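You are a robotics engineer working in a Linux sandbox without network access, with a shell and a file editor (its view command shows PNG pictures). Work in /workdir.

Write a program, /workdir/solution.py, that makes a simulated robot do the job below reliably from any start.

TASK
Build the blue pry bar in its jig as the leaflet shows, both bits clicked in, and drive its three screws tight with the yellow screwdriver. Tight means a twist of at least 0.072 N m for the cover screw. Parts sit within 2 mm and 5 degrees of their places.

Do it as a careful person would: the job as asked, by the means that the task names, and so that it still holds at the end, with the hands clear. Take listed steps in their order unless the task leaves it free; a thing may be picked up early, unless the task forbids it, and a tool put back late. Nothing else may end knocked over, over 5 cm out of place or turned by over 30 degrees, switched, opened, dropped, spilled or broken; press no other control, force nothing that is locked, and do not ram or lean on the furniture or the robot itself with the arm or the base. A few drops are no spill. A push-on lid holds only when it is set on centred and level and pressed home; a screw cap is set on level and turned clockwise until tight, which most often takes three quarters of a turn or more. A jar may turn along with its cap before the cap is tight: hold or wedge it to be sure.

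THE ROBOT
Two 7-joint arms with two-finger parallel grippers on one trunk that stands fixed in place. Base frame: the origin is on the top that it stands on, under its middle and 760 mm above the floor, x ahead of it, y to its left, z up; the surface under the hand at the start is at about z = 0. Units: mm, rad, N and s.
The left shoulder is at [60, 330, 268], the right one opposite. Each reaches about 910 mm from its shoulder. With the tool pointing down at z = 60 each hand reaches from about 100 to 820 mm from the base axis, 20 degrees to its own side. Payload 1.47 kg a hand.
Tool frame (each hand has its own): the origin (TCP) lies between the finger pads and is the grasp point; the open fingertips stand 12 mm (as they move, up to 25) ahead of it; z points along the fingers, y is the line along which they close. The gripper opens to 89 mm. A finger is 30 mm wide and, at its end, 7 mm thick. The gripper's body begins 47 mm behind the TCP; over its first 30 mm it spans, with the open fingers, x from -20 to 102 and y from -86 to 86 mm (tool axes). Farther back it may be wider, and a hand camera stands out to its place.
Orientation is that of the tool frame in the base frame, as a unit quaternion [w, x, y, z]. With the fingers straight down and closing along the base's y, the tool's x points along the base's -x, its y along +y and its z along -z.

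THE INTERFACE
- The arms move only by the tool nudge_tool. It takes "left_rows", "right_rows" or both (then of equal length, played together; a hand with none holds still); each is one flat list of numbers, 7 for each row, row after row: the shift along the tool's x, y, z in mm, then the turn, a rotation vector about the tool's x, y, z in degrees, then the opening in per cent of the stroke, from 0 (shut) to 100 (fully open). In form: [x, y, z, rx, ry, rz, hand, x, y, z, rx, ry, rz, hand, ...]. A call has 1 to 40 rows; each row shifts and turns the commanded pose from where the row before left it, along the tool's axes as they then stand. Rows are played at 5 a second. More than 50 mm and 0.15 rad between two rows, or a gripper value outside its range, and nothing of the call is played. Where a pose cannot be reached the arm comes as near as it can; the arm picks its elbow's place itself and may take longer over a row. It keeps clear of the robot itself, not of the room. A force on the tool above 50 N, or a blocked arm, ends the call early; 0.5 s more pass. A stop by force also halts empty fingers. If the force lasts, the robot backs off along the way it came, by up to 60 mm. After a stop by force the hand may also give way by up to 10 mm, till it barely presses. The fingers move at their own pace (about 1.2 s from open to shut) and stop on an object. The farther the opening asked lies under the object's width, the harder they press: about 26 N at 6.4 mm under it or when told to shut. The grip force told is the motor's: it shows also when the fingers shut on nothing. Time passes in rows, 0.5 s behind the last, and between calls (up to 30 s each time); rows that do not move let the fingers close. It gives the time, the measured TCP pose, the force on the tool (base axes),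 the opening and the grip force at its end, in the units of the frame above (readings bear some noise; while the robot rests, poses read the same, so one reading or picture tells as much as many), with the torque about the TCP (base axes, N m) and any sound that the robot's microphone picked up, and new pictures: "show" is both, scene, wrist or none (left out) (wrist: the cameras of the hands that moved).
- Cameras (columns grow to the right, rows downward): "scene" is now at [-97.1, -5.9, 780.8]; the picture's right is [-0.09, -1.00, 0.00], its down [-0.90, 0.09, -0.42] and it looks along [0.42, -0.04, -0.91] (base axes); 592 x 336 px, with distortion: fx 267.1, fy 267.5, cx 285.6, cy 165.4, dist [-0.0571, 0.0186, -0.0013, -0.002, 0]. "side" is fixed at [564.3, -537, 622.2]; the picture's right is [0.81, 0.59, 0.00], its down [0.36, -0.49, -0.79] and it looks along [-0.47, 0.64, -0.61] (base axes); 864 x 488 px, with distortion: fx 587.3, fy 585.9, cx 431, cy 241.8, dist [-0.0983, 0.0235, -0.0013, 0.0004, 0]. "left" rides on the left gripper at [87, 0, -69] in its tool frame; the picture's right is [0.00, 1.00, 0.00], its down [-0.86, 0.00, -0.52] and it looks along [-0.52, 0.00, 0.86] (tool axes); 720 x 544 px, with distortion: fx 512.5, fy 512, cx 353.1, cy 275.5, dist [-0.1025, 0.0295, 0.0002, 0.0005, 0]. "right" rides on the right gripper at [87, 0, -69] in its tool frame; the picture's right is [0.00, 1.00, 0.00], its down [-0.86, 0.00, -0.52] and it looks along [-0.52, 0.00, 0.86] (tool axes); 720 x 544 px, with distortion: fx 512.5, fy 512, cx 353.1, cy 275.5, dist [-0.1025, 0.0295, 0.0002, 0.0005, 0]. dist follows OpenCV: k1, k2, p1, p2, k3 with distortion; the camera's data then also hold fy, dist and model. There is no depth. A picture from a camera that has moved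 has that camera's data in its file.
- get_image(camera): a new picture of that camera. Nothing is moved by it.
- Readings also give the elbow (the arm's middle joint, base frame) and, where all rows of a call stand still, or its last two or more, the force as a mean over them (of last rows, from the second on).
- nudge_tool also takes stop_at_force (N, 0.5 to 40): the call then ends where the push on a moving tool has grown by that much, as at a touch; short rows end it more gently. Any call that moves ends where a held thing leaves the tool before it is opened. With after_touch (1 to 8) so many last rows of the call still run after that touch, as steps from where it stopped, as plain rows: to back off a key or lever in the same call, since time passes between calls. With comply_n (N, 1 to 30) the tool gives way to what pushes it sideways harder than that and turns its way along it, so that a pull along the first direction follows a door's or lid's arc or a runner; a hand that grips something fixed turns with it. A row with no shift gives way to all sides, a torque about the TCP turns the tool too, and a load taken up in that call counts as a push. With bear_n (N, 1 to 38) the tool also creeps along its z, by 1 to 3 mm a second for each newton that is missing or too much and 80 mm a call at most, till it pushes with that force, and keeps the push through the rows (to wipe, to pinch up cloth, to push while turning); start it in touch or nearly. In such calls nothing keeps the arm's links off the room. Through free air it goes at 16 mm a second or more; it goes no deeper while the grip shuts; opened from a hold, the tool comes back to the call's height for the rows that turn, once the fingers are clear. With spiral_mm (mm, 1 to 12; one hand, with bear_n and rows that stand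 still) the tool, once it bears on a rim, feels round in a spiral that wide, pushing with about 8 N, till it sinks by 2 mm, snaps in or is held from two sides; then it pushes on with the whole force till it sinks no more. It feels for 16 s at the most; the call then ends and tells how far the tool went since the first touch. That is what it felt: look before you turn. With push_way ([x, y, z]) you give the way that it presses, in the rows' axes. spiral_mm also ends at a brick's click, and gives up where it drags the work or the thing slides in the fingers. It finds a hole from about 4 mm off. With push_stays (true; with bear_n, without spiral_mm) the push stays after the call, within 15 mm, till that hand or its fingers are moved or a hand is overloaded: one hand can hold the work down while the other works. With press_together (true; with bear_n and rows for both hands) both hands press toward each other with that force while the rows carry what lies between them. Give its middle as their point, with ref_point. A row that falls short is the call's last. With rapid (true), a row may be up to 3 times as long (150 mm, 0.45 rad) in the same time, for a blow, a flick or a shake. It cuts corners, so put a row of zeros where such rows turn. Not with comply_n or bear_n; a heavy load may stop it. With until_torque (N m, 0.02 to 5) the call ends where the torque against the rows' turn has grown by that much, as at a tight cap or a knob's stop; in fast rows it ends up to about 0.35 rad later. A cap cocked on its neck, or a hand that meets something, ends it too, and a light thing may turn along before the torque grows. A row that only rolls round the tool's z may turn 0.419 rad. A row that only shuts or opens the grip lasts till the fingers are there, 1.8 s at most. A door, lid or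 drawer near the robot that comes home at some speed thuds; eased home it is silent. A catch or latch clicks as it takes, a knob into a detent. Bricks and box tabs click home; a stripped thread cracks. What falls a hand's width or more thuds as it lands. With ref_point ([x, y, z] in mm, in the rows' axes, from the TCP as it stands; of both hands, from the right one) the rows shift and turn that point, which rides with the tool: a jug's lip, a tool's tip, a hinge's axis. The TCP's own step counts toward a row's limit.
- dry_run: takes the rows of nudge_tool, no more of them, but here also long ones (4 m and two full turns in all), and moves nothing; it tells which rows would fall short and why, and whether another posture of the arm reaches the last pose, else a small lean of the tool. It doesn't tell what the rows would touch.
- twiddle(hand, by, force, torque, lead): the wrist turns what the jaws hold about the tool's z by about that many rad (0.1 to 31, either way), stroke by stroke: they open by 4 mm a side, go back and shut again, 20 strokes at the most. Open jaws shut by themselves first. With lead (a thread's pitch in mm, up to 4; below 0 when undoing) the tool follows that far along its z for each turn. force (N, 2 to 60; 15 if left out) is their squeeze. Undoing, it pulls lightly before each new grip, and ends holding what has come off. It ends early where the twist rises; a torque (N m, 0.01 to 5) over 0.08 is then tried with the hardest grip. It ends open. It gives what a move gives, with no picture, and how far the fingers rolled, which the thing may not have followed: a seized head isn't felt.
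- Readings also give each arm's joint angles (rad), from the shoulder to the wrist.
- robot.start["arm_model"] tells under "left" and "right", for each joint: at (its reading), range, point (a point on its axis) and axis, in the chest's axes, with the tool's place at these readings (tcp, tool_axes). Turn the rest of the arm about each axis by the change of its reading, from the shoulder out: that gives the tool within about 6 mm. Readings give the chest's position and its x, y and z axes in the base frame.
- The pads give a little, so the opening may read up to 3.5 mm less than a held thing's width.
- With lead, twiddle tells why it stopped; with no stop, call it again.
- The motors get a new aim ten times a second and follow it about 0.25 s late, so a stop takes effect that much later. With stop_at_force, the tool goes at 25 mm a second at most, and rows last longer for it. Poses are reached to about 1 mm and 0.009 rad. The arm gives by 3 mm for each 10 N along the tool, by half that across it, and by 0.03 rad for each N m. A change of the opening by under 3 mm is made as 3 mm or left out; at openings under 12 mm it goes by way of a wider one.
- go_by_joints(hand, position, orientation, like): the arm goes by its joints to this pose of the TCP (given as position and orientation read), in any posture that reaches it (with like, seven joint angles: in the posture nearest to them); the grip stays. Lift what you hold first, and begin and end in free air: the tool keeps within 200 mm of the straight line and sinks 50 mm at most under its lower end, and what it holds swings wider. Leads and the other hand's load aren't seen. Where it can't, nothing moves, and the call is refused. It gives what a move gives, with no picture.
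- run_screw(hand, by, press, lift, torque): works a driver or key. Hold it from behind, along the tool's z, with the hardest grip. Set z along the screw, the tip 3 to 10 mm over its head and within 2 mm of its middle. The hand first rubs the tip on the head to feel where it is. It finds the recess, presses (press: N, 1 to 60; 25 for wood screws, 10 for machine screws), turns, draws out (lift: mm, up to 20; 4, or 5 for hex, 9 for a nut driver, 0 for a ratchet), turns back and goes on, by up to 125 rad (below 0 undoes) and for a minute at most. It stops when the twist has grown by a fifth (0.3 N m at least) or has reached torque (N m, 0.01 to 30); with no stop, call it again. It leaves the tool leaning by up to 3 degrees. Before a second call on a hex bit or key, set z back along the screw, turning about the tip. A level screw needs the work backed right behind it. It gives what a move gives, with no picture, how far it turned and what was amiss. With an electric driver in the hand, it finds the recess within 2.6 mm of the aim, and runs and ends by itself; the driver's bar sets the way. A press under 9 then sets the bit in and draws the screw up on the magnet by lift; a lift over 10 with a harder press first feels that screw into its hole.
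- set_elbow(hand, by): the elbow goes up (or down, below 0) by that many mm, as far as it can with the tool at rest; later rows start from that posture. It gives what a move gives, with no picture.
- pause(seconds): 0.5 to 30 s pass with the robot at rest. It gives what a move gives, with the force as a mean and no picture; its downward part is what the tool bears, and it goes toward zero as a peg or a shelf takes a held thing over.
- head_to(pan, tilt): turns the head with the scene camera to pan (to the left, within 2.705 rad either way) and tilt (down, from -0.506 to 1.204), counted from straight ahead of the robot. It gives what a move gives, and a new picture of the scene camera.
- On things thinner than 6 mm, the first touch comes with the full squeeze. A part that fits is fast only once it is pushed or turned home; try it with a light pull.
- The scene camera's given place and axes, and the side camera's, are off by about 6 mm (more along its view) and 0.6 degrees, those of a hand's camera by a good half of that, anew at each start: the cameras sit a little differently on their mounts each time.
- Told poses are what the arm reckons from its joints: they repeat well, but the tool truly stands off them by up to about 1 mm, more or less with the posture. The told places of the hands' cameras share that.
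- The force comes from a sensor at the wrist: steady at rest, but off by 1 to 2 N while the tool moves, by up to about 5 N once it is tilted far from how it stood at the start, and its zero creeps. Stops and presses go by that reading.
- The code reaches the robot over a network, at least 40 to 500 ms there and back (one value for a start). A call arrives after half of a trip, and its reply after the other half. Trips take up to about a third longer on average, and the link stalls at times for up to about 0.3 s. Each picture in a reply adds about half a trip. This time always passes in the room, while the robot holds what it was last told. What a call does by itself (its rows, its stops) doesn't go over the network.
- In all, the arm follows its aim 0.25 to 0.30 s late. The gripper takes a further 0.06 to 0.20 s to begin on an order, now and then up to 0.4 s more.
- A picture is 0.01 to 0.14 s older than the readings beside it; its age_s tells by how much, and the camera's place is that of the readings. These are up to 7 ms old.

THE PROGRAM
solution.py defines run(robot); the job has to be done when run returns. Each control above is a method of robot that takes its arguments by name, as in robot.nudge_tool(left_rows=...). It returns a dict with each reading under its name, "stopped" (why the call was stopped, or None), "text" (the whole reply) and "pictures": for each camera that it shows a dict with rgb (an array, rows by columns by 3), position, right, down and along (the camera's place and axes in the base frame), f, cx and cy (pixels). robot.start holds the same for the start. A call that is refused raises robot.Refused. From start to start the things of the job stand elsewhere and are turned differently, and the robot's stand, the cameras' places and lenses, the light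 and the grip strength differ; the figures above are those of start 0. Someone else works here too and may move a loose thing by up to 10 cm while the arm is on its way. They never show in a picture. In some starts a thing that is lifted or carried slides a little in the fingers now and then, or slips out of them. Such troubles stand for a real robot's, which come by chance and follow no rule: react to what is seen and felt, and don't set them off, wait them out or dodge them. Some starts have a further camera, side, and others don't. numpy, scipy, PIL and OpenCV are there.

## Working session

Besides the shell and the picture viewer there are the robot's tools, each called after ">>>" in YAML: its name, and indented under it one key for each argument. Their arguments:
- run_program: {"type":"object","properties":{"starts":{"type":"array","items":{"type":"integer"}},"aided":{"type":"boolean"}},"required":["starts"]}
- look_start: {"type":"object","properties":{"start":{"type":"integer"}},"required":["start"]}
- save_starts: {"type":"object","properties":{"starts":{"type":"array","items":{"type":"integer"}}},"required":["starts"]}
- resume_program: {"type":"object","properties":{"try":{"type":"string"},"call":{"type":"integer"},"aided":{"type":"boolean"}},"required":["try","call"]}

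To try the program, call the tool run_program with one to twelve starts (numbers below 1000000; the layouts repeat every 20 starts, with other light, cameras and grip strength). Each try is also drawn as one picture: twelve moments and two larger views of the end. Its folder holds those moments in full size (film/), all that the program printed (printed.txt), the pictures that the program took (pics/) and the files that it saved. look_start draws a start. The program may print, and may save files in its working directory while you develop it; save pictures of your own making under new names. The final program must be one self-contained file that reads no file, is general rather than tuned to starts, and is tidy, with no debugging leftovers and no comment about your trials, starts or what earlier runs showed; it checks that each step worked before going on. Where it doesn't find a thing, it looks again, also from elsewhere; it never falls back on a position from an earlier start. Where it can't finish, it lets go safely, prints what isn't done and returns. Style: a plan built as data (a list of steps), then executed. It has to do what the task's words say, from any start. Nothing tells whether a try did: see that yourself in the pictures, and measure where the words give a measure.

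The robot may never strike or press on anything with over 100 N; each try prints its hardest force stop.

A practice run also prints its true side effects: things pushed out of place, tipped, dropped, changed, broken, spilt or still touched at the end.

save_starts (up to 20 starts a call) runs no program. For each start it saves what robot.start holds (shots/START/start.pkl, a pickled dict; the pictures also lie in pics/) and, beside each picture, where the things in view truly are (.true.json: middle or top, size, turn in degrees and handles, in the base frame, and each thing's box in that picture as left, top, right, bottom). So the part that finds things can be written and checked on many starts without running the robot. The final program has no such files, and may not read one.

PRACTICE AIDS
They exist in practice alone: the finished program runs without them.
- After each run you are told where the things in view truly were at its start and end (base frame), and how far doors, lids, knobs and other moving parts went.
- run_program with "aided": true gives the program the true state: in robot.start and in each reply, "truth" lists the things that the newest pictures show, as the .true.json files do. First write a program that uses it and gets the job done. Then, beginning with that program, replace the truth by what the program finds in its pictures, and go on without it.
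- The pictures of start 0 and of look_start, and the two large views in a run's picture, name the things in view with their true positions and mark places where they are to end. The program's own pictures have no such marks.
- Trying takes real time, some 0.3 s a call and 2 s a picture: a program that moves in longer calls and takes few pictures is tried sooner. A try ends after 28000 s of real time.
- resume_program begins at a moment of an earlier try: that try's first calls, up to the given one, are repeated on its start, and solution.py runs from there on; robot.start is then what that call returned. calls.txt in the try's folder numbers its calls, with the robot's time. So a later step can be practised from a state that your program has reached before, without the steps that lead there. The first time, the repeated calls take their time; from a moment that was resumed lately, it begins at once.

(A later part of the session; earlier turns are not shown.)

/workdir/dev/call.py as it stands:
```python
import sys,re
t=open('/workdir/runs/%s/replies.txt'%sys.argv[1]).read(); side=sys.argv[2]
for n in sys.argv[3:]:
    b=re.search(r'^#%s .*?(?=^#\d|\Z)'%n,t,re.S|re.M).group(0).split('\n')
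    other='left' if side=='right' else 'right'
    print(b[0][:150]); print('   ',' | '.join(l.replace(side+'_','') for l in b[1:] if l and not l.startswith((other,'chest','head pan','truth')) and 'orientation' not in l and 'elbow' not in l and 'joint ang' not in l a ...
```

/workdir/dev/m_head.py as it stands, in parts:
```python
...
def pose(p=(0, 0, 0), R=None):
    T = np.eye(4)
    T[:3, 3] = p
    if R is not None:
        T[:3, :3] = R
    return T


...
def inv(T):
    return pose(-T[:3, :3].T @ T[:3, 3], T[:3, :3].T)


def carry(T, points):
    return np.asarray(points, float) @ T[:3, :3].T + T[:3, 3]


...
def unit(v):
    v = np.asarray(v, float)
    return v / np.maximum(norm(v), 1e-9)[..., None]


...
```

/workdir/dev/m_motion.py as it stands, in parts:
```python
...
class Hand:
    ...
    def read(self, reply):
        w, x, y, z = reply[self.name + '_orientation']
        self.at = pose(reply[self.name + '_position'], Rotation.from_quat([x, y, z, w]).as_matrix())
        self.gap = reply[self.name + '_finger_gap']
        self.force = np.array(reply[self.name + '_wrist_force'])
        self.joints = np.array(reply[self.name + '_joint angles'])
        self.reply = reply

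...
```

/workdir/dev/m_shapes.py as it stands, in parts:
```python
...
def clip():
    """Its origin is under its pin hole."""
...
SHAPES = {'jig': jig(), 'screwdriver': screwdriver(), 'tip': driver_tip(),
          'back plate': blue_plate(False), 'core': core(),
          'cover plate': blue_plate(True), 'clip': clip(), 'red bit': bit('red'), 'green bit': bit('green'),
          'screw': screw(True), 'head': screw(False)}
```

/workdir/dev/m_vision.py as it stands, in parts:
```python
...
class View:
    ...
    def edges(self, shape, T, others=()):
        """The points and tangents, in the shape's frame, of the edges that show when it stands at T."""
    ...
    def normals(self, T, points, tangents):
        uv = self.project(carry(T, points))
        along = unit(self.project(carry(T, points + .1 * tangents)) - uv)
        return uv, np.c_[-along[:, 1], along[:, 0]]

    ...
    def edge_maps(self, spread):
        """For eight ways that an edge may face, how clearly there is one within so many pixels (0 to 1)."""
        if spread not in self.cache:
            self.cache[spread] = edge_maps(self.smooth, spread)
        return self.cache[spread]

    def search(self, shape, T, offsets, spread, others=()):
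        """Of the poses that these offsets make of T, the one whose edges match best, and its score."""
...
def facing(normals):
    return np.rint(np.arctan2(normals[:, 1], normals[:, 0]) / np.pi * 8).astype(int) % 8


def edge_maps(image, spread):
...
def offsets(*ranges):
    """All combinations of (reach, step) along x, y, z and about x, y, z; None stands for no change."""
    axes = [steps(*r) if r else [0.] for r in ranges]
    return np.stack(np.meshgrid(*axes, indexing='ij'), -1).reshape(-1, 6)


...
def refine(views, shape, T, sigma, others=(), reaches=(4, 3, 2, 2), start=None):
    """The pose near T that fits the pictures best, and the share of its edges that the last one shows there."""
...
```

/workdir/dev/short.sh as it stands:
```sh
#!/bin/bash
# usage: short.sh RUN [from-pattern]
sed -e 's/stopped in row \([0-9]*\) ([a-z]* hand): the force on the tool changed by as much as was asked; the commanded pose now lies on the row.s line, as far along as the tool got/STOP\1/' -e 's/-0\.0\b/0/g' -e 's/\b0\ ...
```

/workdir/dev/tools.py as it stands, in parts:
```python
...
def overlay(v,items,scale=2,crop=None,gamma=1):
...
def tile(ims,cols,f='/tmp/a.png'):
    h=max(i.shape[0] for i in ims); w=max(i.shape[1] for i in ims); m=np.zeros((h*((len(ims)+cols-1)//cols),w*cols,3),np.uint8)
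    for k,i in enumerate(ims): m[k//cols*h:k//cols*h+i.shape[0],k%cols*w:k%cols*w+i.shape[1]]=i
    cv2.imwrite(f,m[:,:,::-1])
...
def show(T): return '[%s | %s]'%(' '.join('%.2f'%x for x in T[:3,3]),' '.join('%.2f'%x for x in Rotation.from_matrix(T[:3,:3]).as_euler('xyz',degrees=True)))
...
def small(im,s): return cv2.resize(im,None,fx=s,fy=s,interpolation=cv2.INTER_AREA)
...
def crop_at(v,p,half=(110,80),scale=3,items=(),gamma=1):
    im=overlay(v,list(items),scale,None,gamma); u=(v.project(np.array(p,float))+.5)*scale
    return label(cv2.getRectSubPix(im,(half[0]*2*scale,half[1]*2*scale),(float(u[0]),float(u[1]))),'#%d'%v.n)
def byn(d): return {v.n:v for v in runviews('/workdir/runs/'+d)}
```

View /tmp/a.png

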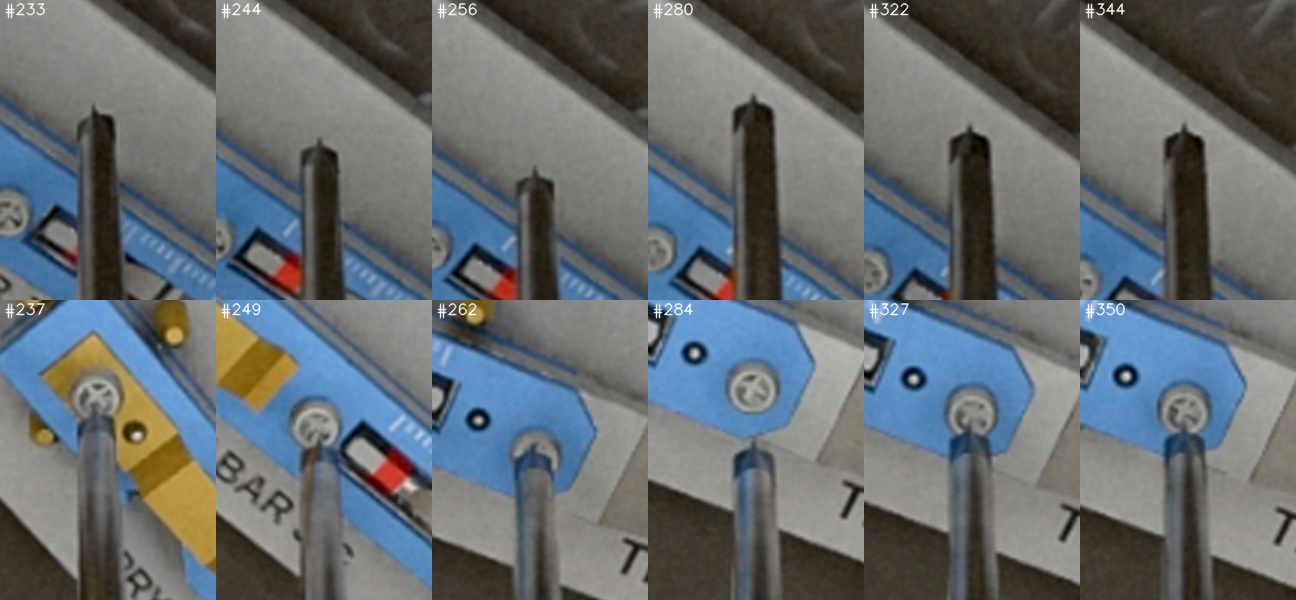

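```bash
cd /workdir; cat > dev/brief.py <<'E'
import sys,re
t=open('/workdir/runs/%s/replies.txt'%sys.argv[1]).read(); side=sys.argv[2]
for n in range(int(sys.argv[3]),int(sys.argv[4])+1):
    b=re.search(r'^#%d .*?(?=^#\d|\Z)'%n,t,re.S|re.M).group(0)
    g=lambda k:(re.search(r'^%s: (.*)'%k,b,re.M) or [0,''])[1].replace(',','')
    if side not in b.split('\n')[0]: continue
    print(n,b.split()[1][:6],g('time_s'),g(side+'_position'),g(side+'_wrist_force'),g(side+'_wrist_torque'),g(side+'_finger_gap'),g(side+'_grip_force'),'J7',g(side+'_joint angles').split()[-1][:-1] if 'REFUSED' not in b else b[-200:])
E
python3 dev/brief.py 028_start61 right 223 287;  python3 dev/call.py 028_start61 right 263 285 | cut -c1-700
```

```text
223 nudge_ 505.1 [231.7 -27.8 176.6] [0.5 -1.2 -0.1] [0.15 0.08 0.06] 59.5 0.0 J7 -1.602
224 nudge_ 506.7 [232.0 -28.1 176.7] [0.2 -1.0 0.1] [0.16 0.13 0.11] 33.3 24.6 J7 -1.604
231 nudge_ 522.5 [233.1 -27.4 330.0] [0.5 -1.3 -1.3] [0.18 0.08 0.06] 33.3 25.2 J7 -1.084
232 go_by_ 524.5 [289.6 -100.5 390.2] [0.4 0.0 -0.8] [0.03 0.09 0.0] 33.3 25.0 J7 -0.012
233 nudge_ 526.6 [263.7 -173.5 222.9] [0.5 0.0 -0.8] [0.03 0.1 -0.01] 33.3 24.9 J7 0.024
234 nudge_ 528.2 [264.3 -173.6 230.4] [0.5 0.0 -0.8] [0.02 0.1 -0.01] 33.3 25.6 J7 0.021
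235 nudge_ 529.5 [236.3 -120.9 230.2] [0.7 -0.2 -1.1] [0.05 0.13 0.0] 33.3 24.9 J7 -0.04
236 nudge_ 530.8 [236.5 -121.1 220.1] [0.5 -0.5 -0.4] [0.09 0.1 0.0] 33.3 24.6 J7 -0.04
237 nudge_ 531.8 [236.5 -121.2 219.7] [0.3 -0.2 -0.6] [0.05 0.08 -0.01] 33.3 24.7 J7 -0.04
238 run_sc 586.2 [234.0 -121.9 216.8] [0.5 -0.1 -1.1] [0.05 0.1 0.0] 33.3 25.1 J7 2.775
239 run_sc 625.3 [234.2 -122.4 209.5] [0.5 -0.5 0.6] [0.06 0.11 0.0] 32.8 24.9 J7 2.283
240 run_sc 639.9 [236.5 -120.1 209.5] [0.4 -0.2 0.2] [0.08 0.1 -0.01] 32.8 25.1 J7 -1.614
241 nudge_ 640.9 [236.2 -120.4 219.3] [0.8 -0.2 -1.2] [0.07 0.14 -0.02] 32.8 24.4 J7 -1.613
242 nudge_ 642.4 [236.0 -120.1 330.4] [0.6 0.0 -1.0] [0.05 0.13 -0.02] 32.8 25.2 J7 -1.613
243 go_by_ 645.0 [290.4 -100.9 389.8] [0.7 -0.1 -0.8] [0.05 0.13 0.0] 32.0 24.9 J7 -0.019
244 nudge_ 647.0 [267.7 -173.3 222.9] [0.5 -0.2 -0.9] [0.07 0.1 0.0] 32.0 25.3 J7 0.023
245 nudge_ 648.6 [271.6 -169.2 222.2] [0.6 -0.2 -1.2] [0.07 0.1 -0.01] 32.0 25.2 J7 0.024
246 nudge_ 650.4 [272.7 -171.0 229.8] [0.3 -0.3 -1.3] [0.1 0.08 -0.01] 32.0 25.1 J7 0.014
247 nudge_ 651.5 [239.4 -172.6 229.5] [0.6 -0.2 -1.0] [0.06 0.12 0.0] 32.0 24.6 J7 0.0
248 nudge_ 652.9 [238.9 -171.8 220.5] [0.7 -0.2 -0.8] [0.07 0.14 -0.01] 32.0 25.1 J7 0.002
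249 nudge_ 653.9 [238.9 -171.8 220.6] [0.5 -0.3 -0.9] [0.07 0.12 -0.01] 32.0 24.8 J7 0.002
250 run_sc 721.5 [231.9 -176.6 212.7] [0.7 0.0 -0.8] [0.04 0.13 -0.01] 31.7 24.7 J7 2.581
251 run_sc 746.4 [232.9 -176.8 206.3] [0.8 -0.2 0.3] [0.06 0.05 -0.04] 31.7 25.2 J7 2.279
252 run_sc 762.3 [235.6 -175.4 206.0] [0.4 -0.3 0.7] [0.06 0.08 0.01] 31.7 25.0 J7 -1.382
253 nudge_ 763.3 [235.4 -175.3 215.7] [0.6 -0.4 -1.2] [0.09 0.11 0.0] 31.7 24.5 J7 -1.381
254 nudge_ 764.8 [235.2 -175.2 330.2] [0.3 -0.4 -1.1] [0.1 0.06 -0.02] 31.7 25.2 J7 -1.381
255 go_by_ 767.2 [289.5 -100.2 390.2] [0.3 0.2 -1.2] [0.0 0.05 0.0] 31.7 24.8 J7 -0.01
256 nudge_ 769.0 [270.9 -171.3 222.3] [0.5 -0.1 -1.2] [0.05 0.1 -0.01] 31.7 24.9 J7 0.023
257 nudge_ 770.6 [276.7 -167.7 220.6] [0.3 -0.2 -0.9] [0.05 0.07 -0.02] 31.7 25.1 J7 0.03
258 nudge_ 772.2 [276.5 -168.1 228.6] [0.5 -0.4 -1.1] [0.09 0.1 0.0] 31.7 24.8 J7 0.028
259 nudge_ 773.6 [244.3 -253.1 228.1] [0.5 0.0 -0.8] [0.02 0.08 -0.01] 31.7 24.8 J7 0.094
260 nudge_ 775.0 [245.2 -253.7 217.9] [0.5 -0.3 -1.2] [0.08 0.08 -0.01] 31.7 25.4 J7 0.089
261 nudge_ 776.2 [244.3 -253.3 217.8] [0.5 -0.1 -0.9] [0.04 0.09 -0.01] 31.7 25.2 J7 0.091
262 nudge_ 777.2 [244.4 -253.3 217.8] [0.4 -0.2 -0.9] [0.05 0.08 -0.01] 31.7 25.0 J7 0.091
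263 run_sc 827.5 [239.7 -257.3 209.4] [-0.1 -0.6 4.9] [0.01 0.26 -0.02] 32.0 24.7 J7 -2.749
264 nudge_ 829.0 [239.0 -257.0 327.5] [0.4 -0.2 -1.2] [0.07 0.07 -0.01] 32.0 24.7 J7 -2.749
265 go_by_ 832.9 [289.7 -101.0 390.7] [0.6 -0.2 -1.2] [0.05 0.11 -0.02] 32.0 25.0 J7 -0.005
266 go_by_ 835.4 [293.4 -564.0 390.3] [0.7 0.0 -1.1] [0.03 0.11 -0.02] 32.0 24.5 J7 0.007
267 go_by_ 837.9 [-217.1 -684.2 389.8] [0.5 -0.4 -0.9] [0.08 0.09 -0.01] 31.7 24.7 J7 0.007
277 go_by_ 869.0 [293.8 -562.7 390.2] [0.5 -0.2 -0.9] [0.06 0.08 -0.01] 31.7 24.7 J7 0.009
278 go_by_ 871.6 [288.9 -100.4 389.8] [0.7 -0.1 -0.8] [0.05 0.1 -0.01] 31.7 24.7 J7 -0.01
279 nudge_ 873.4 [278.0 -169.0 221.0] [0.5 0.0 -0.9] [0.03 0.07 -0.02] 31.2 25.1 J7 0.012
280 nudge_ 875.1 [269.5 -171.1 220.7] [0.5 -0.3 -0.6] [0.08 0.09 -0.01] 31.2 25.3 J7 0.03
281 nudge_ 876.7 [269.8 -171.0 228.8] [0.5 0.1 -1.0] [0.01 0.09 -0.02] 31.2 25.2 J7 0.028
282 nudge_ 878.9 [232.9 -258.2 228.6] [0.5 0.2 -0.9] [0.0 0.09 -0.02] 31.2 25.1 J7 0.094
283 nudge_ 880.2 [233.1 -258.2 218.8] [0.6 0.0 -0.7] [0.03 0.1 -0.02] 31.2 25.0 J7 0.093
284 nudge_ 881.3 [233.1 -258.1 218.9] [0.4 0.1 -0.8] [0.02 0.07 -0.02] 31.2 24.9 J7 0.093
285 run_sc 899.8 [232.2 -250.8 195.4] [0.6 -0.3 0.8] [0.02 0.11 -0.02] 31.2 24.8 J7 1.77
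286 nudge_ 901.2 [231.7 -251.6 329.7] [0.4 -0.3 -0.8] [0.08 0.07 -0.01] 31.2 24.7 J7 1.756
287 go_by_ 904.0 [290.1 -100.2 390.3] [0.4 -0.2 -1.1] [0.06 0.07 -0.01] 31.2 24.3 J7 -0.01
#263 run_screw {'hand': 'right', 'by': 60, 'press': 10, 'lift': 4, 'torque': 0.12}
    time_s: 827.5 | position: [239.7, -257.3, 209.4] | wrist_force: [-0.1, -0.6, 4.9] | mean force: [-0.14, -0.53, 4.74] | wrist_torque: [0.01, 0.26, -0.02] | finger_gap: 32.0 | grip_force: 24.7 | stops so far: 1, the hardest at 50 N | turned: 0.0 | stopped: the bit has found no recess
#285 run_screw {'hand': 'right', 'by': 60, 'press': 10, 'lift': 4, 'torque': 0.12}
    time_s: 899.8 | position: [232.2, -250.8, 195.4] | wrist_force: [0.6, -0.3, 0.8] | wrist_torque: [0.02, 0.11, -0.02] | finger_gap: 31.2 | grip_force: 24.8 | stops so far: 1, the hardest at 50 N | turned: 0.89 | stopped: the bit has left its recess
```

```bash
cd /workdir; cat > /tmp/t.py <<'E'
exec(open('/workdir/dev/tools.py').read())
for d in ('028_start61','028_start93','021_start13','022_start13','023_start13','024_start13'):
    V=byn(d); out=[]
    for n,v in V.items():
        if v.hand!='right' or not 30<v.gap<35: continue
        T,s=max((v.search(SHAPES['tip'], v.tool@pose((x,0,170.5)), offsets((5,.4),(3,.4),None,None,None,None),1) for x in (-10,-2,6)),key=lambda t:t[1])
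        T,share=refine([v],SHAPES['tip'],T,(1,1,.01,.01,.01,.01),reaches=(2,2))
        p=(inv(v.tool)@T)[:3,3]
        out.append('#%d %.1f,%.1f (%.2f) g%.1f'%(n,p[0],p[1],share,v.gap))
    print(d,' | '.join(out))
E
timeout 300 python3 /tmp/t.py
```

```text
028_start61 #233 0.1,-1.8 (0.80) g33.3 | #235 0.2,-1.7 (0.87) g33.3 | #237 0.2,-1.7 (0.76) g33.3 | #241 -5.3,-0.6 (0.87) g32.8 | #244 -5.3,-0.8 (0.87) g32.0 | #245 -5.3,-0.7 (0.84) g32.0 | #247 -5.2,-0.4 (0.89) g32.0 | #249 -8.0,-0.4 (0.87) g32.0 | #253 -10.7,-0.7 (0.76) g31.7 | #256 -10.6,-0.8 (0.80) g31.7 | #257 -10.6,-0.8 (0.87) g31.7 | #259 -9.2,-0.6 (0.89) g31.7 | #262 -6.4,-0.9 (0.89) g31.7 | #279 2.1,-0.2 (0.76) g31.2 | #280 2.1,-0.3 (0.89) g31.2 | #282 -5.7,-0.1 (0.84) g31.2 | #284 -5.7,0.0 (0.78) g31.2 | #301 -5.7,-0.2 (0.80) g31.2 | #303 -5.6,-0.5 (0.67) g31.2 | #305 -5.6,-0.4 (0.69) g31.2 | #322 -3.1,-0.2 (0.84) g31.2 | #323 -3.1,-0.0 (0.84) g31.2 | #325 -3.0,-0.0 (0.80) g31.2 | #327 -2.9,0.0 (0.69) g31.2 | #344 -3.0,-0.4 (0.80) g31.2 | #345 -3.0,-0.4 (0.73) g31.2 | #347 -3.0,-0.6 (0.82) g31.2 | #350 -6.4,0.1 (0.67) g31.2
028_start93 #109 10.9,0.8 (0.29) g32.0 | #216 -4.3,1.2 (0.62) g33.1 | #218 -4.0,1.3 (0.87) g33.1 | #220 -4.0,1.3 (0.89) g33.1 | #239 0.9,-0.4 (0.89) g31.7 | #240 0.9,-0.4 (0.87) g31.7 | #242 0.9,-0.5 (0.82) g31.7 | #244 1.0,-0.4 (0.87) g31.7 | #262 2.4,0.1 (0.78) g31.1 | #264 2.4,-0.0 (0.89) g31.1 | #266 2.4,0.1 (0.84) g31.1 | #283 2.1,0.2 (0.89) g31.1 | #285 2.1,0.0 (0.89) g31.1 | #287 2.3,0.1 (0.84) g31.1
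021_start13 #2 5.9,-3.4 (0.62) g33.2 | #4 3.2,-3.3 (0.53) g33.2 | #6 3.1,-3.3 (0.51) g33.2
022_start13 #1 5.8,-3.4 (0.64) g33.2 | #2 3.3,-3.5 (0.73) g33.2 | #3 3.5,-3.4 (0.67) g33.2 | #4 7.1,-3.2 (0.58) g33.2 | #5 3.7,-3.4 (0.82) g33.2 | #6 3.9,-3.3 (0.80) g33.2 | #7 3.9,-3.3 (0.76) g33.2 | #8 4.0,-3.2 (0.73) g33.2 | #9 4.1,-3.2 (0.76) g33.2 | #10 7.7,-3.4 (0.62) g33.2 | #11 7.7,-3.3 (0.64) g33.2 | #12 7.8,-3.4 (0.69) g33.2 | #13 7.8,-3.3 (0.69) g33.2 | #14 4.5,-2.9 (0.73) g33.2 | #15 4.3,-2.9 (0.64) g33.2 | #16 4.4,-2.8 (0.67) g33.2 | #17 5.3,-3.0 (0.56) g33.2 | #18 5.2,-2.9 (0.64) g33.2 | #19 4.3,-2.8 (0.64) g33.2 | #20 4.2,-2.8 (0.67) g33.2 | #21 4.2,-2.8 (0.64) g33.2 | #22 4.1,-2.8 (0.53) g33.2 | #23 3.5,-2.7 (0.69) g33.2 | #24 3.7,-2.8 (0.51) g33.2
023_start13 #2 5.9,-3.5 (0.62) g32.0 | #4 2.5,-3.4 (0.67) g32.0 | #6 2.9,-3.4 (0.62) g32.0 | #8 3.1,-3.3 (0.64) g32.0 | #10 2.9,-3.3 (0.53) g32.0 | #12 -1.5,-3.7 (0.76) g32.0
024_start13 
```

```bash
cd /workdir; cat > /tmp/t.py <<'E'
exec(open('/workdir/dev/tools.py').read())
V=byn('028_start93'); ims=[]
for n in (218,220,242,244,266,287):
    v=V[n]; st=v.reply['state']; J=st['job']['jig']; B=st['job']['built']
    ims.append(crop_at(v,carry(J@B['rear screw'],(0,0,19)),(36,50),3,[(SHAPES['head'],J@B['rear screw'])],.8))
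V=byn('028_start93')
ims2=[small(overlay(V[n],[(SHAPES['screwdriver'],V[n].tool@V[n].reply['state']['hands']['right']['held'])],1,None,.7),.9) for n in (220,287)]
cv2.imwrite('/tmp/a.png',np.vstack([np.hstack(ims),np.hstack(ims2)])[:,:,::-1])
E
timeout 120 python3 /tmp/t.py; python3 dev/brief.py 028_start93 right 220 246 | grep -v go_by;  python3 dev/call.py 028_start93 right 221 222 223 245 246 | cut -c1-700 | grep -o "turned.*"
```

```text
220 nudge_ 502.7 [236.6 -67.6 218.2] [-0.3 0.1 -0.1] [-0.02 -0.06 0.0] 33.1 21.5 J7 -0.063
221 run_sc 569.4 [232.1 -74.3 214.3] [-0.4 0.2 -0.2] [-0.03 -0.07 0.0] 33.1 21.7 J7 2.676
222 run_sc 626.8 [247.3 -72.2 210.1] [0.1 -0.1 -0.3] [0.01 0.0 -0.02] 31.7 22.1 J7 2.798
223 run_sc 637.0 [250.2 -70.7 198.4] [0.1 0.1 -0.2] [-0.03 -0.03 -0.02] 31.7 22.3 J7 -1.904
224 nudge_ 638.4 [250.3 -70.5 330.0] [0.0 0.1 -0.7] [-0.02 -0.01 -0.01] 31.7 21.7 J7 -1.876
239 nudge_ 684.4 [269.4 -117.7 221.2] [0.1 0.1 -0.3] [-0.02 0.01 -0.01] 31.7 21.6 J7 -0.012
240 nudge_ 686.1 [265.8 -124.2 220.6] [-0.1 0.0 0.1] [0.0 -0.01 -0.01] 31.7 21.6 J7 -0.017
241 nudge_ 687.7 [266.4 -124.3 226.9] [0.0 -0.3 -0.3] [0.04 -0.02 0.0] 31.7 22.6 J7 -0.019
242 nudge_ 688.9 [233.7 -73.2 226.8] [-0.9 0.1 -0.5] [-0.01 -0.14 -0.01] 31.7 22.3 J7 -0.061
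243 nudge_ 690.4 [236.0 -73.2 217.1] [0.1 0.3 0.0] [-0.04 0.01 -0.01] 31.7 22.2 J7 -0.07
244 nudge_ 691.5 [235.9 -73.1 217.2] [0.0 0.2 0.0] [-0.04 -0.01 0.0] 31.7 22.2 J7 -0.07
245 run_sc 714.8 [226.4 -64.1 201.2] [-0.2 -0.1 1.0] [-0.07 -0.04 -0.01] 31.7 22.4 J7 2.197
246 run_sc 758.4 [227.6 -50.7 178.8] [-0.1 -0.4 0.6] [0.08 -0.01 0.0] 31.7 21.9 J7 0.904
turned: 15.673
turned: 15.987
turned: 0.0 | stopped: the bit has slid off the head
turned: 0.297 | stopped: the twist has grown
turned: 2.618 | stopped: the bit has left its recess
```

View /tmp/a.png

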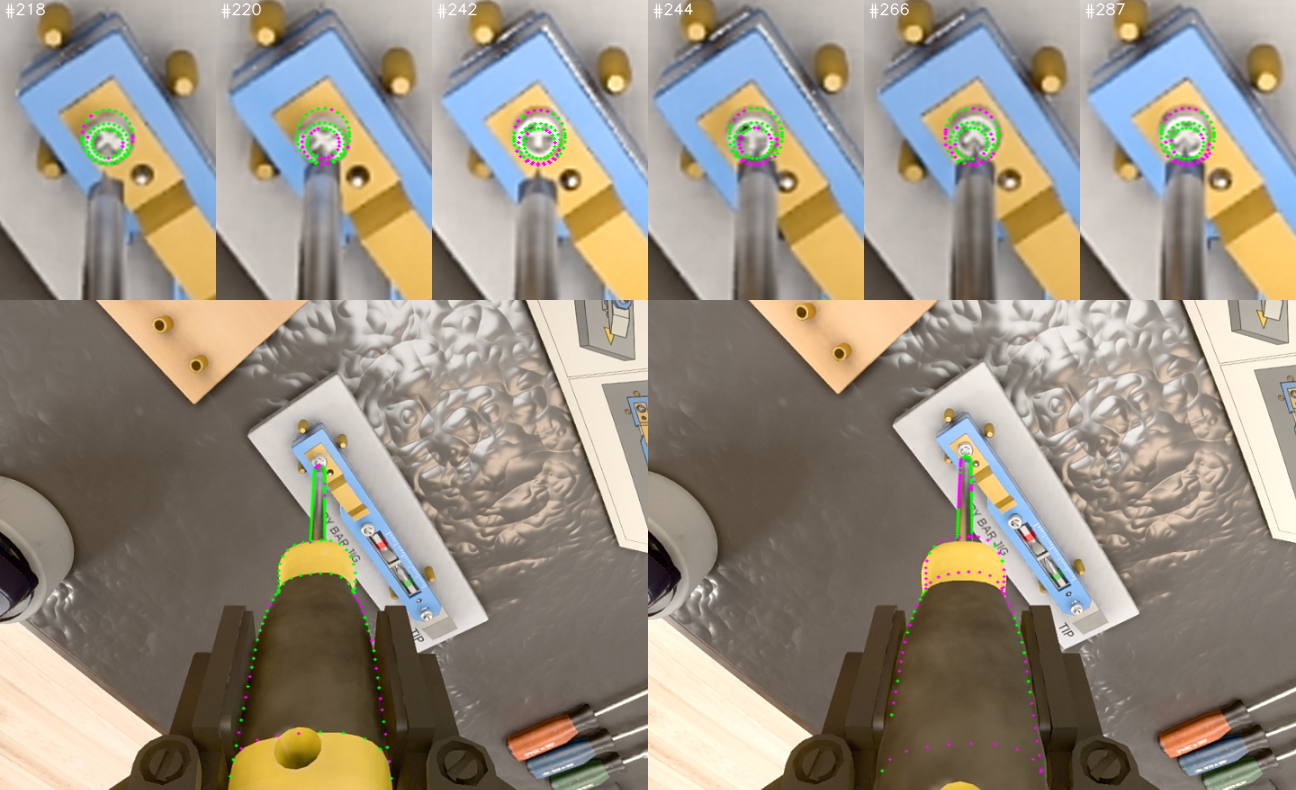

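```bash
cd /workdir; cat > /tmp/t.py <<'E'
exec(open('/workdir/dev/tools.py').read())
S=SHAPES['screwdriver']; ims=[]
for d,ns in (('028_start61',(233,241,244,253,279,301,322,344)),('028_start93',(216,239,262,283)),('023_start13',(2,12))):
    V=byn(d); out=[]
    for n in ns:
        v=V[n]
        T,s=max((v.search(SHAPES['tip'], v.tool@pose((x,0,170.5)), offsets((5,.4),(3,.4),None,None,None,None),1) for x in (-10,-2,6)),key=lambda t:t[1])
        ray=(inv(v.tool)@T)[:3,3]; eye=(inv(v.tool)@v.camera)[:3,3]
        best=[]
        for back in np.arange(26,56,1.):
            tip=eye+(ray-eye)*(204-back-eye[2])/(ray[2]-eye[2])
            for gx in (-3,-1.5,0,1.5,3):
                ax=unit(tip-(gx,0,0)); R=np.c_[ax,np.cross((1,0,0),ax),np.cross(ax,np.cross((1,0,0),ax))]; R[:,1]=-unit(R[:,1]); R[:,2]=np.cross(R[:,0],R[:,1])
                U=v.tool@pose(tip-204*ax,R)
                if gx==-3: pts,tan=v.edges(S,U); ring=abs(tan[:,0])<.3; pts,tan=pts[ring&(pts[:,0]<100)],tan[ring&(pts[:,0]<100)]
                uv,nn=v.normals(U,pts,tan); uv=np.rint(uv).astype(int).clip(0,v.size-1)
                best.append((v.edge_maps(3)[facing(nn),uv[:,1],uv[:,0]].mean(),back,gx,tip,U))
        b=max(best,key=lambda t:t[0]); U,sh=refine([v],S,b[4],(2,1.5,2,.01,2,1),reaches=(4,3,2,2))
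        print(d,n,'%.2f'%b[0],b[1],b[2],b[3].round(1),show(inv(v.tool)@U),'%.2f'%sh,carry(inv(v.tool)@U,(204,0,0)).round(1),v.gap)
        if n in (233,279,344,216,239,283): ims.append(overlay(v,[(S,U)],1,None,.7)[130:,220:500])
tile(ims,6)
E
timeout 400 python3 /tmp/t.py
```

```text
028_start61 233 0.76 34.0 3 [  0.2  -1.6 170. ] [3.51 1.22 -33.57 | 145.75 -88.33 -145.76] 0.73 [ -1.4  -2.1 170.3] 33.3
028_start61 241 0.75 33.0 1.5 [ -5.4  -0.8 171. ] [3.28 1.13 -33.23 | 165.27 -87.66 -165.27] 0.72 [ -4.8  -1.  170.6] 32.8
028_start61 244 0.75 33.0 1.5 [ -5.4  -0.8 171. ] [2.82 0.59 -32.91 | 169.17 -87.68 -169.17] 0.57 [ -5.3  -1.  170.9] 32.0
028_start61 253 0.76 37.0 3 [ -9.3  -0.8 167. ] [5.96 1.07 -36.25 | 173.38 -85.45 -173.38] 0.67 [-10.1  -0.8 167.1] 31.7
028_start61 279 0.80 44.0 3 [ 5.9e+00 -1.0e-01  1.6e+02] [2.19 0.45 -43.47 | 16.97 -89.30 -16.97] 0.62 [  4.6  -0.3 160.5] 31.2
028_start61 301 0.82 50.0 3 [ 1.00e+00 -1.00e-01  1.54e+02] [4.02 0.00 -49.90 | 174.91 -88.77 -174.91] 0.71 [ -0.3  -0.4 154. ] 31.2
028_start61 322 0.81 46.0 0 [ 1.70e+00 -1.00e-01  1.58e+02] [-0.27 0.60 -45.65 | 50.20 -89.65 -50.20] 0.70 [  0.5  -0.3 158.3] 31.2
028_start61 344 0.81 48.0 1.5 [  2.4  -0.5 156. ] [1.38 0.71 -47.31 | 96.47 -89.61 -96.47] 0.73 [  1.2  -0.7 156.7] 31.2
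028_start93 216 0.79 34.0 0 [ -4.2   1.2 170. ] [1.18 0.16 -34.13 | -168.70 -88.41 168.71] 0.70 [ -4.4   1.3 169.8] 33.1
028_start93 239 0.75 39.0 3 [  2.8  -0.4 165. ] [2.90 0.72 -38.69 | 90.22 -89.65 -90.22] 0.57 [  2.9  -0.5 165.3] 31.7
028_start93 262 0.74 43.0 3 [  5.8   0.  161. ] [1.76 0.09 -43.76 | -0.35 -88.56 0.35] 0.60 [6.900e+00 1.000e-01 1.602e+02] 31.1
028_start93 283 0.76 43.0 3 [  5.4   0.  161. ] [2.40 -0.15 -43.12 | -14.47 -89.47 14.47] 0.55 [  4.2   0.3 160.9] 31.1
023_start13 2 0.67 28.0 3 [  3.7  -3.3 176. ] [3.31 0.70 -28.49 | 98.12 -88.53 -98.12] 0.66 [  2.6  -4.5 175.4] 32.0
023_start13 12 0.52 26.0 3 [ -4.4  -3.3 178. ] [4.27 0.31 -25.92 | 144.75 -87.70 -144.76] 0.57 [ -2.4  -4.4 177.9] 32.0
```

```bash
cd /workdir; dev/short.sh 028_start82 "step 1 " 150 | head -12;  dev/short.sh 028_start82 "step 9" 150 | head -34; python3 dev/brief.py 028_start82 right 158 166;  python3 dev/brief.py 028_start82 left 158 166; echo; dev/short.sh 028_start93 "step 1[01] " 150 | head -30
```

```text
#9 == step 1 make_room cpu 2
#9 shift [32.0, 0, 0]
#9 slide right [-92.0 0 24.5|180.0 0 0] 20.20
#10   jig 0.93 [198.0 -257.0 -0.1|0 0 -90.1]
#12 TROUBLE a finger met something beside the jig
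#19 jig 1.52 [143.7 -184.2 0|-0.4 0.1 -91.2] 0.84 [143.7 -179.8 -3.3|0.6 0 89.2]
#19 shift [84.0, -40.0, 0]
#19 slide right [-50.0 0 24.5|180.0 0 180.0] 19.40
#20   jig 0.93 [142.5 -184.1 0.3|0 0 -91.3]
#25   slid 1.30 [-2.6, 3.7, -5.5] 66.00 None
#29   jig 0.95 [224.2 -224.7 0.3|0 -0.1 -92.2]
#29 == step 2 ('back plate',) cpu 9
#121 == step 9 ('clip',) cpu 38
#121 clip survey 1.22 [207.8 171.7 17.2|0 0.1 -92.1] 0.97 [207.8 171.6 18.3|0 0 87.7] 0.86 [208.2 154.3 18.0|0 0 91.1] 0.36 [208.4 133.4 33.9|0 0 82.4
#121   hand left -92.06 32.70
#122   first 0.69 [207.6 172.3 15.4|-0.1 0.2 -91.7] 0.27 [204.5 156.6 10.3|0 0 85.9]
#123   second 0.78 [207.5 172.4 15.4|-0.2 0.2 -91.7]
#123   rests [207.5 172.1 15.9|-0.2 0.2 -91.8]
#126   gripped 0.84 11.10 [-0.4, 0.2, -0.4]
#129   held 0.68 [0.4 -0.1 0|0 0.1 0.1] 10.80
#129   jig 0.74 [223.4 -224.4 -1.2|0.1 0 -92.2]
#130   hover off [0.1 0 -0.8|0.1 0.2 0.2]
#131   short 1.02 [-0.4, 0.1, 0.2] None [-0.1 0.1 -0.5|0.2 0.1 0.2]
#135   jig 0.60 [223.7 -224.1 -0.9|0.1 0 -92.1]
#135   placed 0.69 [0.2 0 0.2|-0.2 -0.1 0.1] [-0.2 -0.1 0.2|-0.2 -0.1 0.1]
#135 == step 10 ('rear screw',) cpu 46
#135 rear screw survey 1.35 [202.6 -11.9 9.0|0 0 0] 1.34 [203.5 16.4 9.0|0 0 0] 0.72 [218.2 -72.7 0|0 0 0] 0.48 [160.7 -92.9 0|0 0 0]
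#135   hand left 0.00 72.72
#136   first 0.97 [197.6 -8.9 0|0 0 0] 0.81 [198.5 21.0 0|0 0 0]
#137   second 0.46 [201.8 -12.3 11.9|0 0 0]
#140   gripped 1.09 8.70 [-0.3, 0.5, -0.1]
#143   held 0.52 [1.2 -0.2 0|-0.1 0 0] 8.70
#143   jig 0.60 [223.3 -223.9 -1.0|0 0 -92.1]
#144   hover off [-0.4 -0.4 -1.1|0.1 -0.2 0.2]
#145   short 10.75 [-0.4, 0.4, -0.4] STOP4 [-0.2 -0.5 -11.7|0.1 -0.2 0.2]
#146   held 0.55 [0 0 0|0 0 0] 8.70
#146   jig 0.58 [223.2 -224.0 -1.0|0 0 -92.2]
#147   hover off [0.2 0.2 0|0 -0.1 0.1]
#148   short 10.82 [-0.4, 0.8, 0.3] STOP4 [0 0.1 -11.8|0 -0.1 0.1]
#149   held 0.54 [0 0 0|0 0 0] 8.70
#149   jig 0.62 [223.0 -223.7 -1.3|0.1 0 -92.3]
#150   hover off [0.1 0.1 -0.1|0 -0.2 0]
#151   short 11.06 [-0.1, 0.7, -0.8] STOP4 [0.1 0.2 -12.1|0 -0.2 0]
#152   held 0.56 [-0.1 -0.1 0|0 0 0] 8.70
#152   jig 0.57 [223.5 -223.2 -0.8|0.1 0 -92.0]
#153   hover off [-0.2 -0.3 -0.4|-0.1 -0.1 0.3]
158 nudge_ 394.7 [226.3 -142.5 87.2] [-0.4 0.1 -1.0] [-0.02 -0.06 0.0] 8.7 27.9 J7 -0.312
159 nudge_ 396.3 [225.1 -142.8 73.8] [-0.1 0.5 -0.6] [-0.07 -0.01 0.01] 8.7 27.9 J7 -0.297
160 nudge_ 397.9 [225.2 -142.8 73.4] [-0.4 0.5 -0.2] [-0.08 -0.05 0.01] 8.7 28.2 J7 -0.297
161 nudge_ 399.2 [226.5 -142.2 86.8] [-0.2 0.6 -0.7] [-0.08 -0.04 0.01] 8.7 28.3 J7 -0.305
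162 nudge_ 400.8 [225.9 -145.2 73.9] [-0.7 0.3 -0.7] [-0.05 -0.11 0.01] 8.7 28.0 J7 -0.295
163 nudge_ 403.7 [226.4 -144.9 64.5] [-0.2 0.7 -0.2] [-0.15 0.01 0.0] 8.7 27.6 J7 -0.291
164 nudge_ 404.9 [226.0 -142.0 86.4] [-0.2 0.6 -2.6] [-0.02 -0.02 0.0] 8.7 28.4 J7 -0.302
165 nudge_ 409.1 [200.5 -13.0 65.0] [-0.1 0.6 3.5] [-0.05 0.01 0.0] 8.7 28.3 J7 1.176
166 nudge_ 410.3 [200.4 -12.6 65.2] [-0.7 0.9 -2.2] [-0.08 -0.05 0.01] 8.7 28.1 J7 1.175

#121 == step 10 ('rear screw',) cpu 44
#121 rear screw survey 1.49 [203.9 9.9 9.0|0 0 0] 1.40 [202.2 37.5 9.0|0 0 0] 1.00 [199.9 65.3 9.0|0 0 0] 0.54 [372.7 -8.7 0|0 0 0]
#121   hand right 0.00 44.44
#122   first 1.00 [199.2 34.7 0|0 0 0] 1.00 [201.9 5.0 0|0 0 0]
#123   second 0.72 [206.2 8.4 11.2|0 0 0]
#126   gripped 0.49 8.80 [-0.1, -0.1, 0.8]
#129   held 0.69 [0.4 0 0|-0.1 0 0] 8.80
#129   jig 0.75 [234.9 -150.3 -0.6|-0.1 0 -89.8]
#130   hover off [0.1 0.4 -0.8|0 -0.2 -0.2]
#131   short 9.57 [0, -0.2, 0.8] STOP4 [-0.4 0.3 -10.6|0 -0.1 -0.2]
#132   held 0.71 [-1.1 0 0|0 0 0] 8.80
#132   jig 0.74 [235.0 -150.3 -0.5|-0.1 -0.1 -89.8]
#133   hover off [0.2 0.1 0.9|0 -0.1 -0.2]
#134   short -0.14 [-0.3, -0.4, 1.2] STOP11 [-0.2 -0.2 -0.9|0 -0.1 -0.2]
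#138   jig 0.63 [234.8 -149.9 -0.8|-0.2 -0.1 -90.0]
#138   placed 0.75 [0.1 0.2 0.3|0 0 0] [0.5 0 0.3|0 0 0]
#138 == step 11 ('middle screw',) cpu 47
#138 middle screw survey 1.40 [202.2 37.5 9.0|0 0 0] 1.00 [199.9 65.3 9.0|0 0 0] 0.54 [372.7 -8.7 0|0 0 0] 0.47 [348.3 -411.7 0|0 0 0]
#138   hand right 0.00 79.71
#139   first 1.00 [198.9 33.3 0|0 0 0] 0.90 [196.2 63.2 0|0 0 0]
#140   second 0.83 [202.9 36.2 9.7|0 0 180.0]
#143   gripped 1.38 8.80 [-0.4, -0.4, 0.8]
#146   held 0.72 [0.1 0 0|0 0 0] 8.80
#146   jig 0.66 [234.7 -150.7 -0.7|-0.1 -0.1 -90.0]
#147   hover off [0.3 0.2 -0.3|0 0.2 0]
#148   short -0.04 [-0.8, 0.1, 0.6] None [0.6 0.4 -0.5|0 0.2 0.1]
#152   jig 0.71 [234.8 -150.5 -1.1|0 -0.1 -89.9]
#152   placed 0.80 [-0.4 0.3 -0.5|0 0 0] [0.2 0.2 -0.5|0 0 0]
#152 == step 12 ('front screw',) cpu 49
#152 front screw survey 1.00 [199.9 65.3 9.0|0 0 0] 0.54 [372.7 -8.7 0|0 0 0] 0.47 [348.3 -411.7 0|0 0 0] 0.45 [372.7 247.3 0|0 0 0]
```

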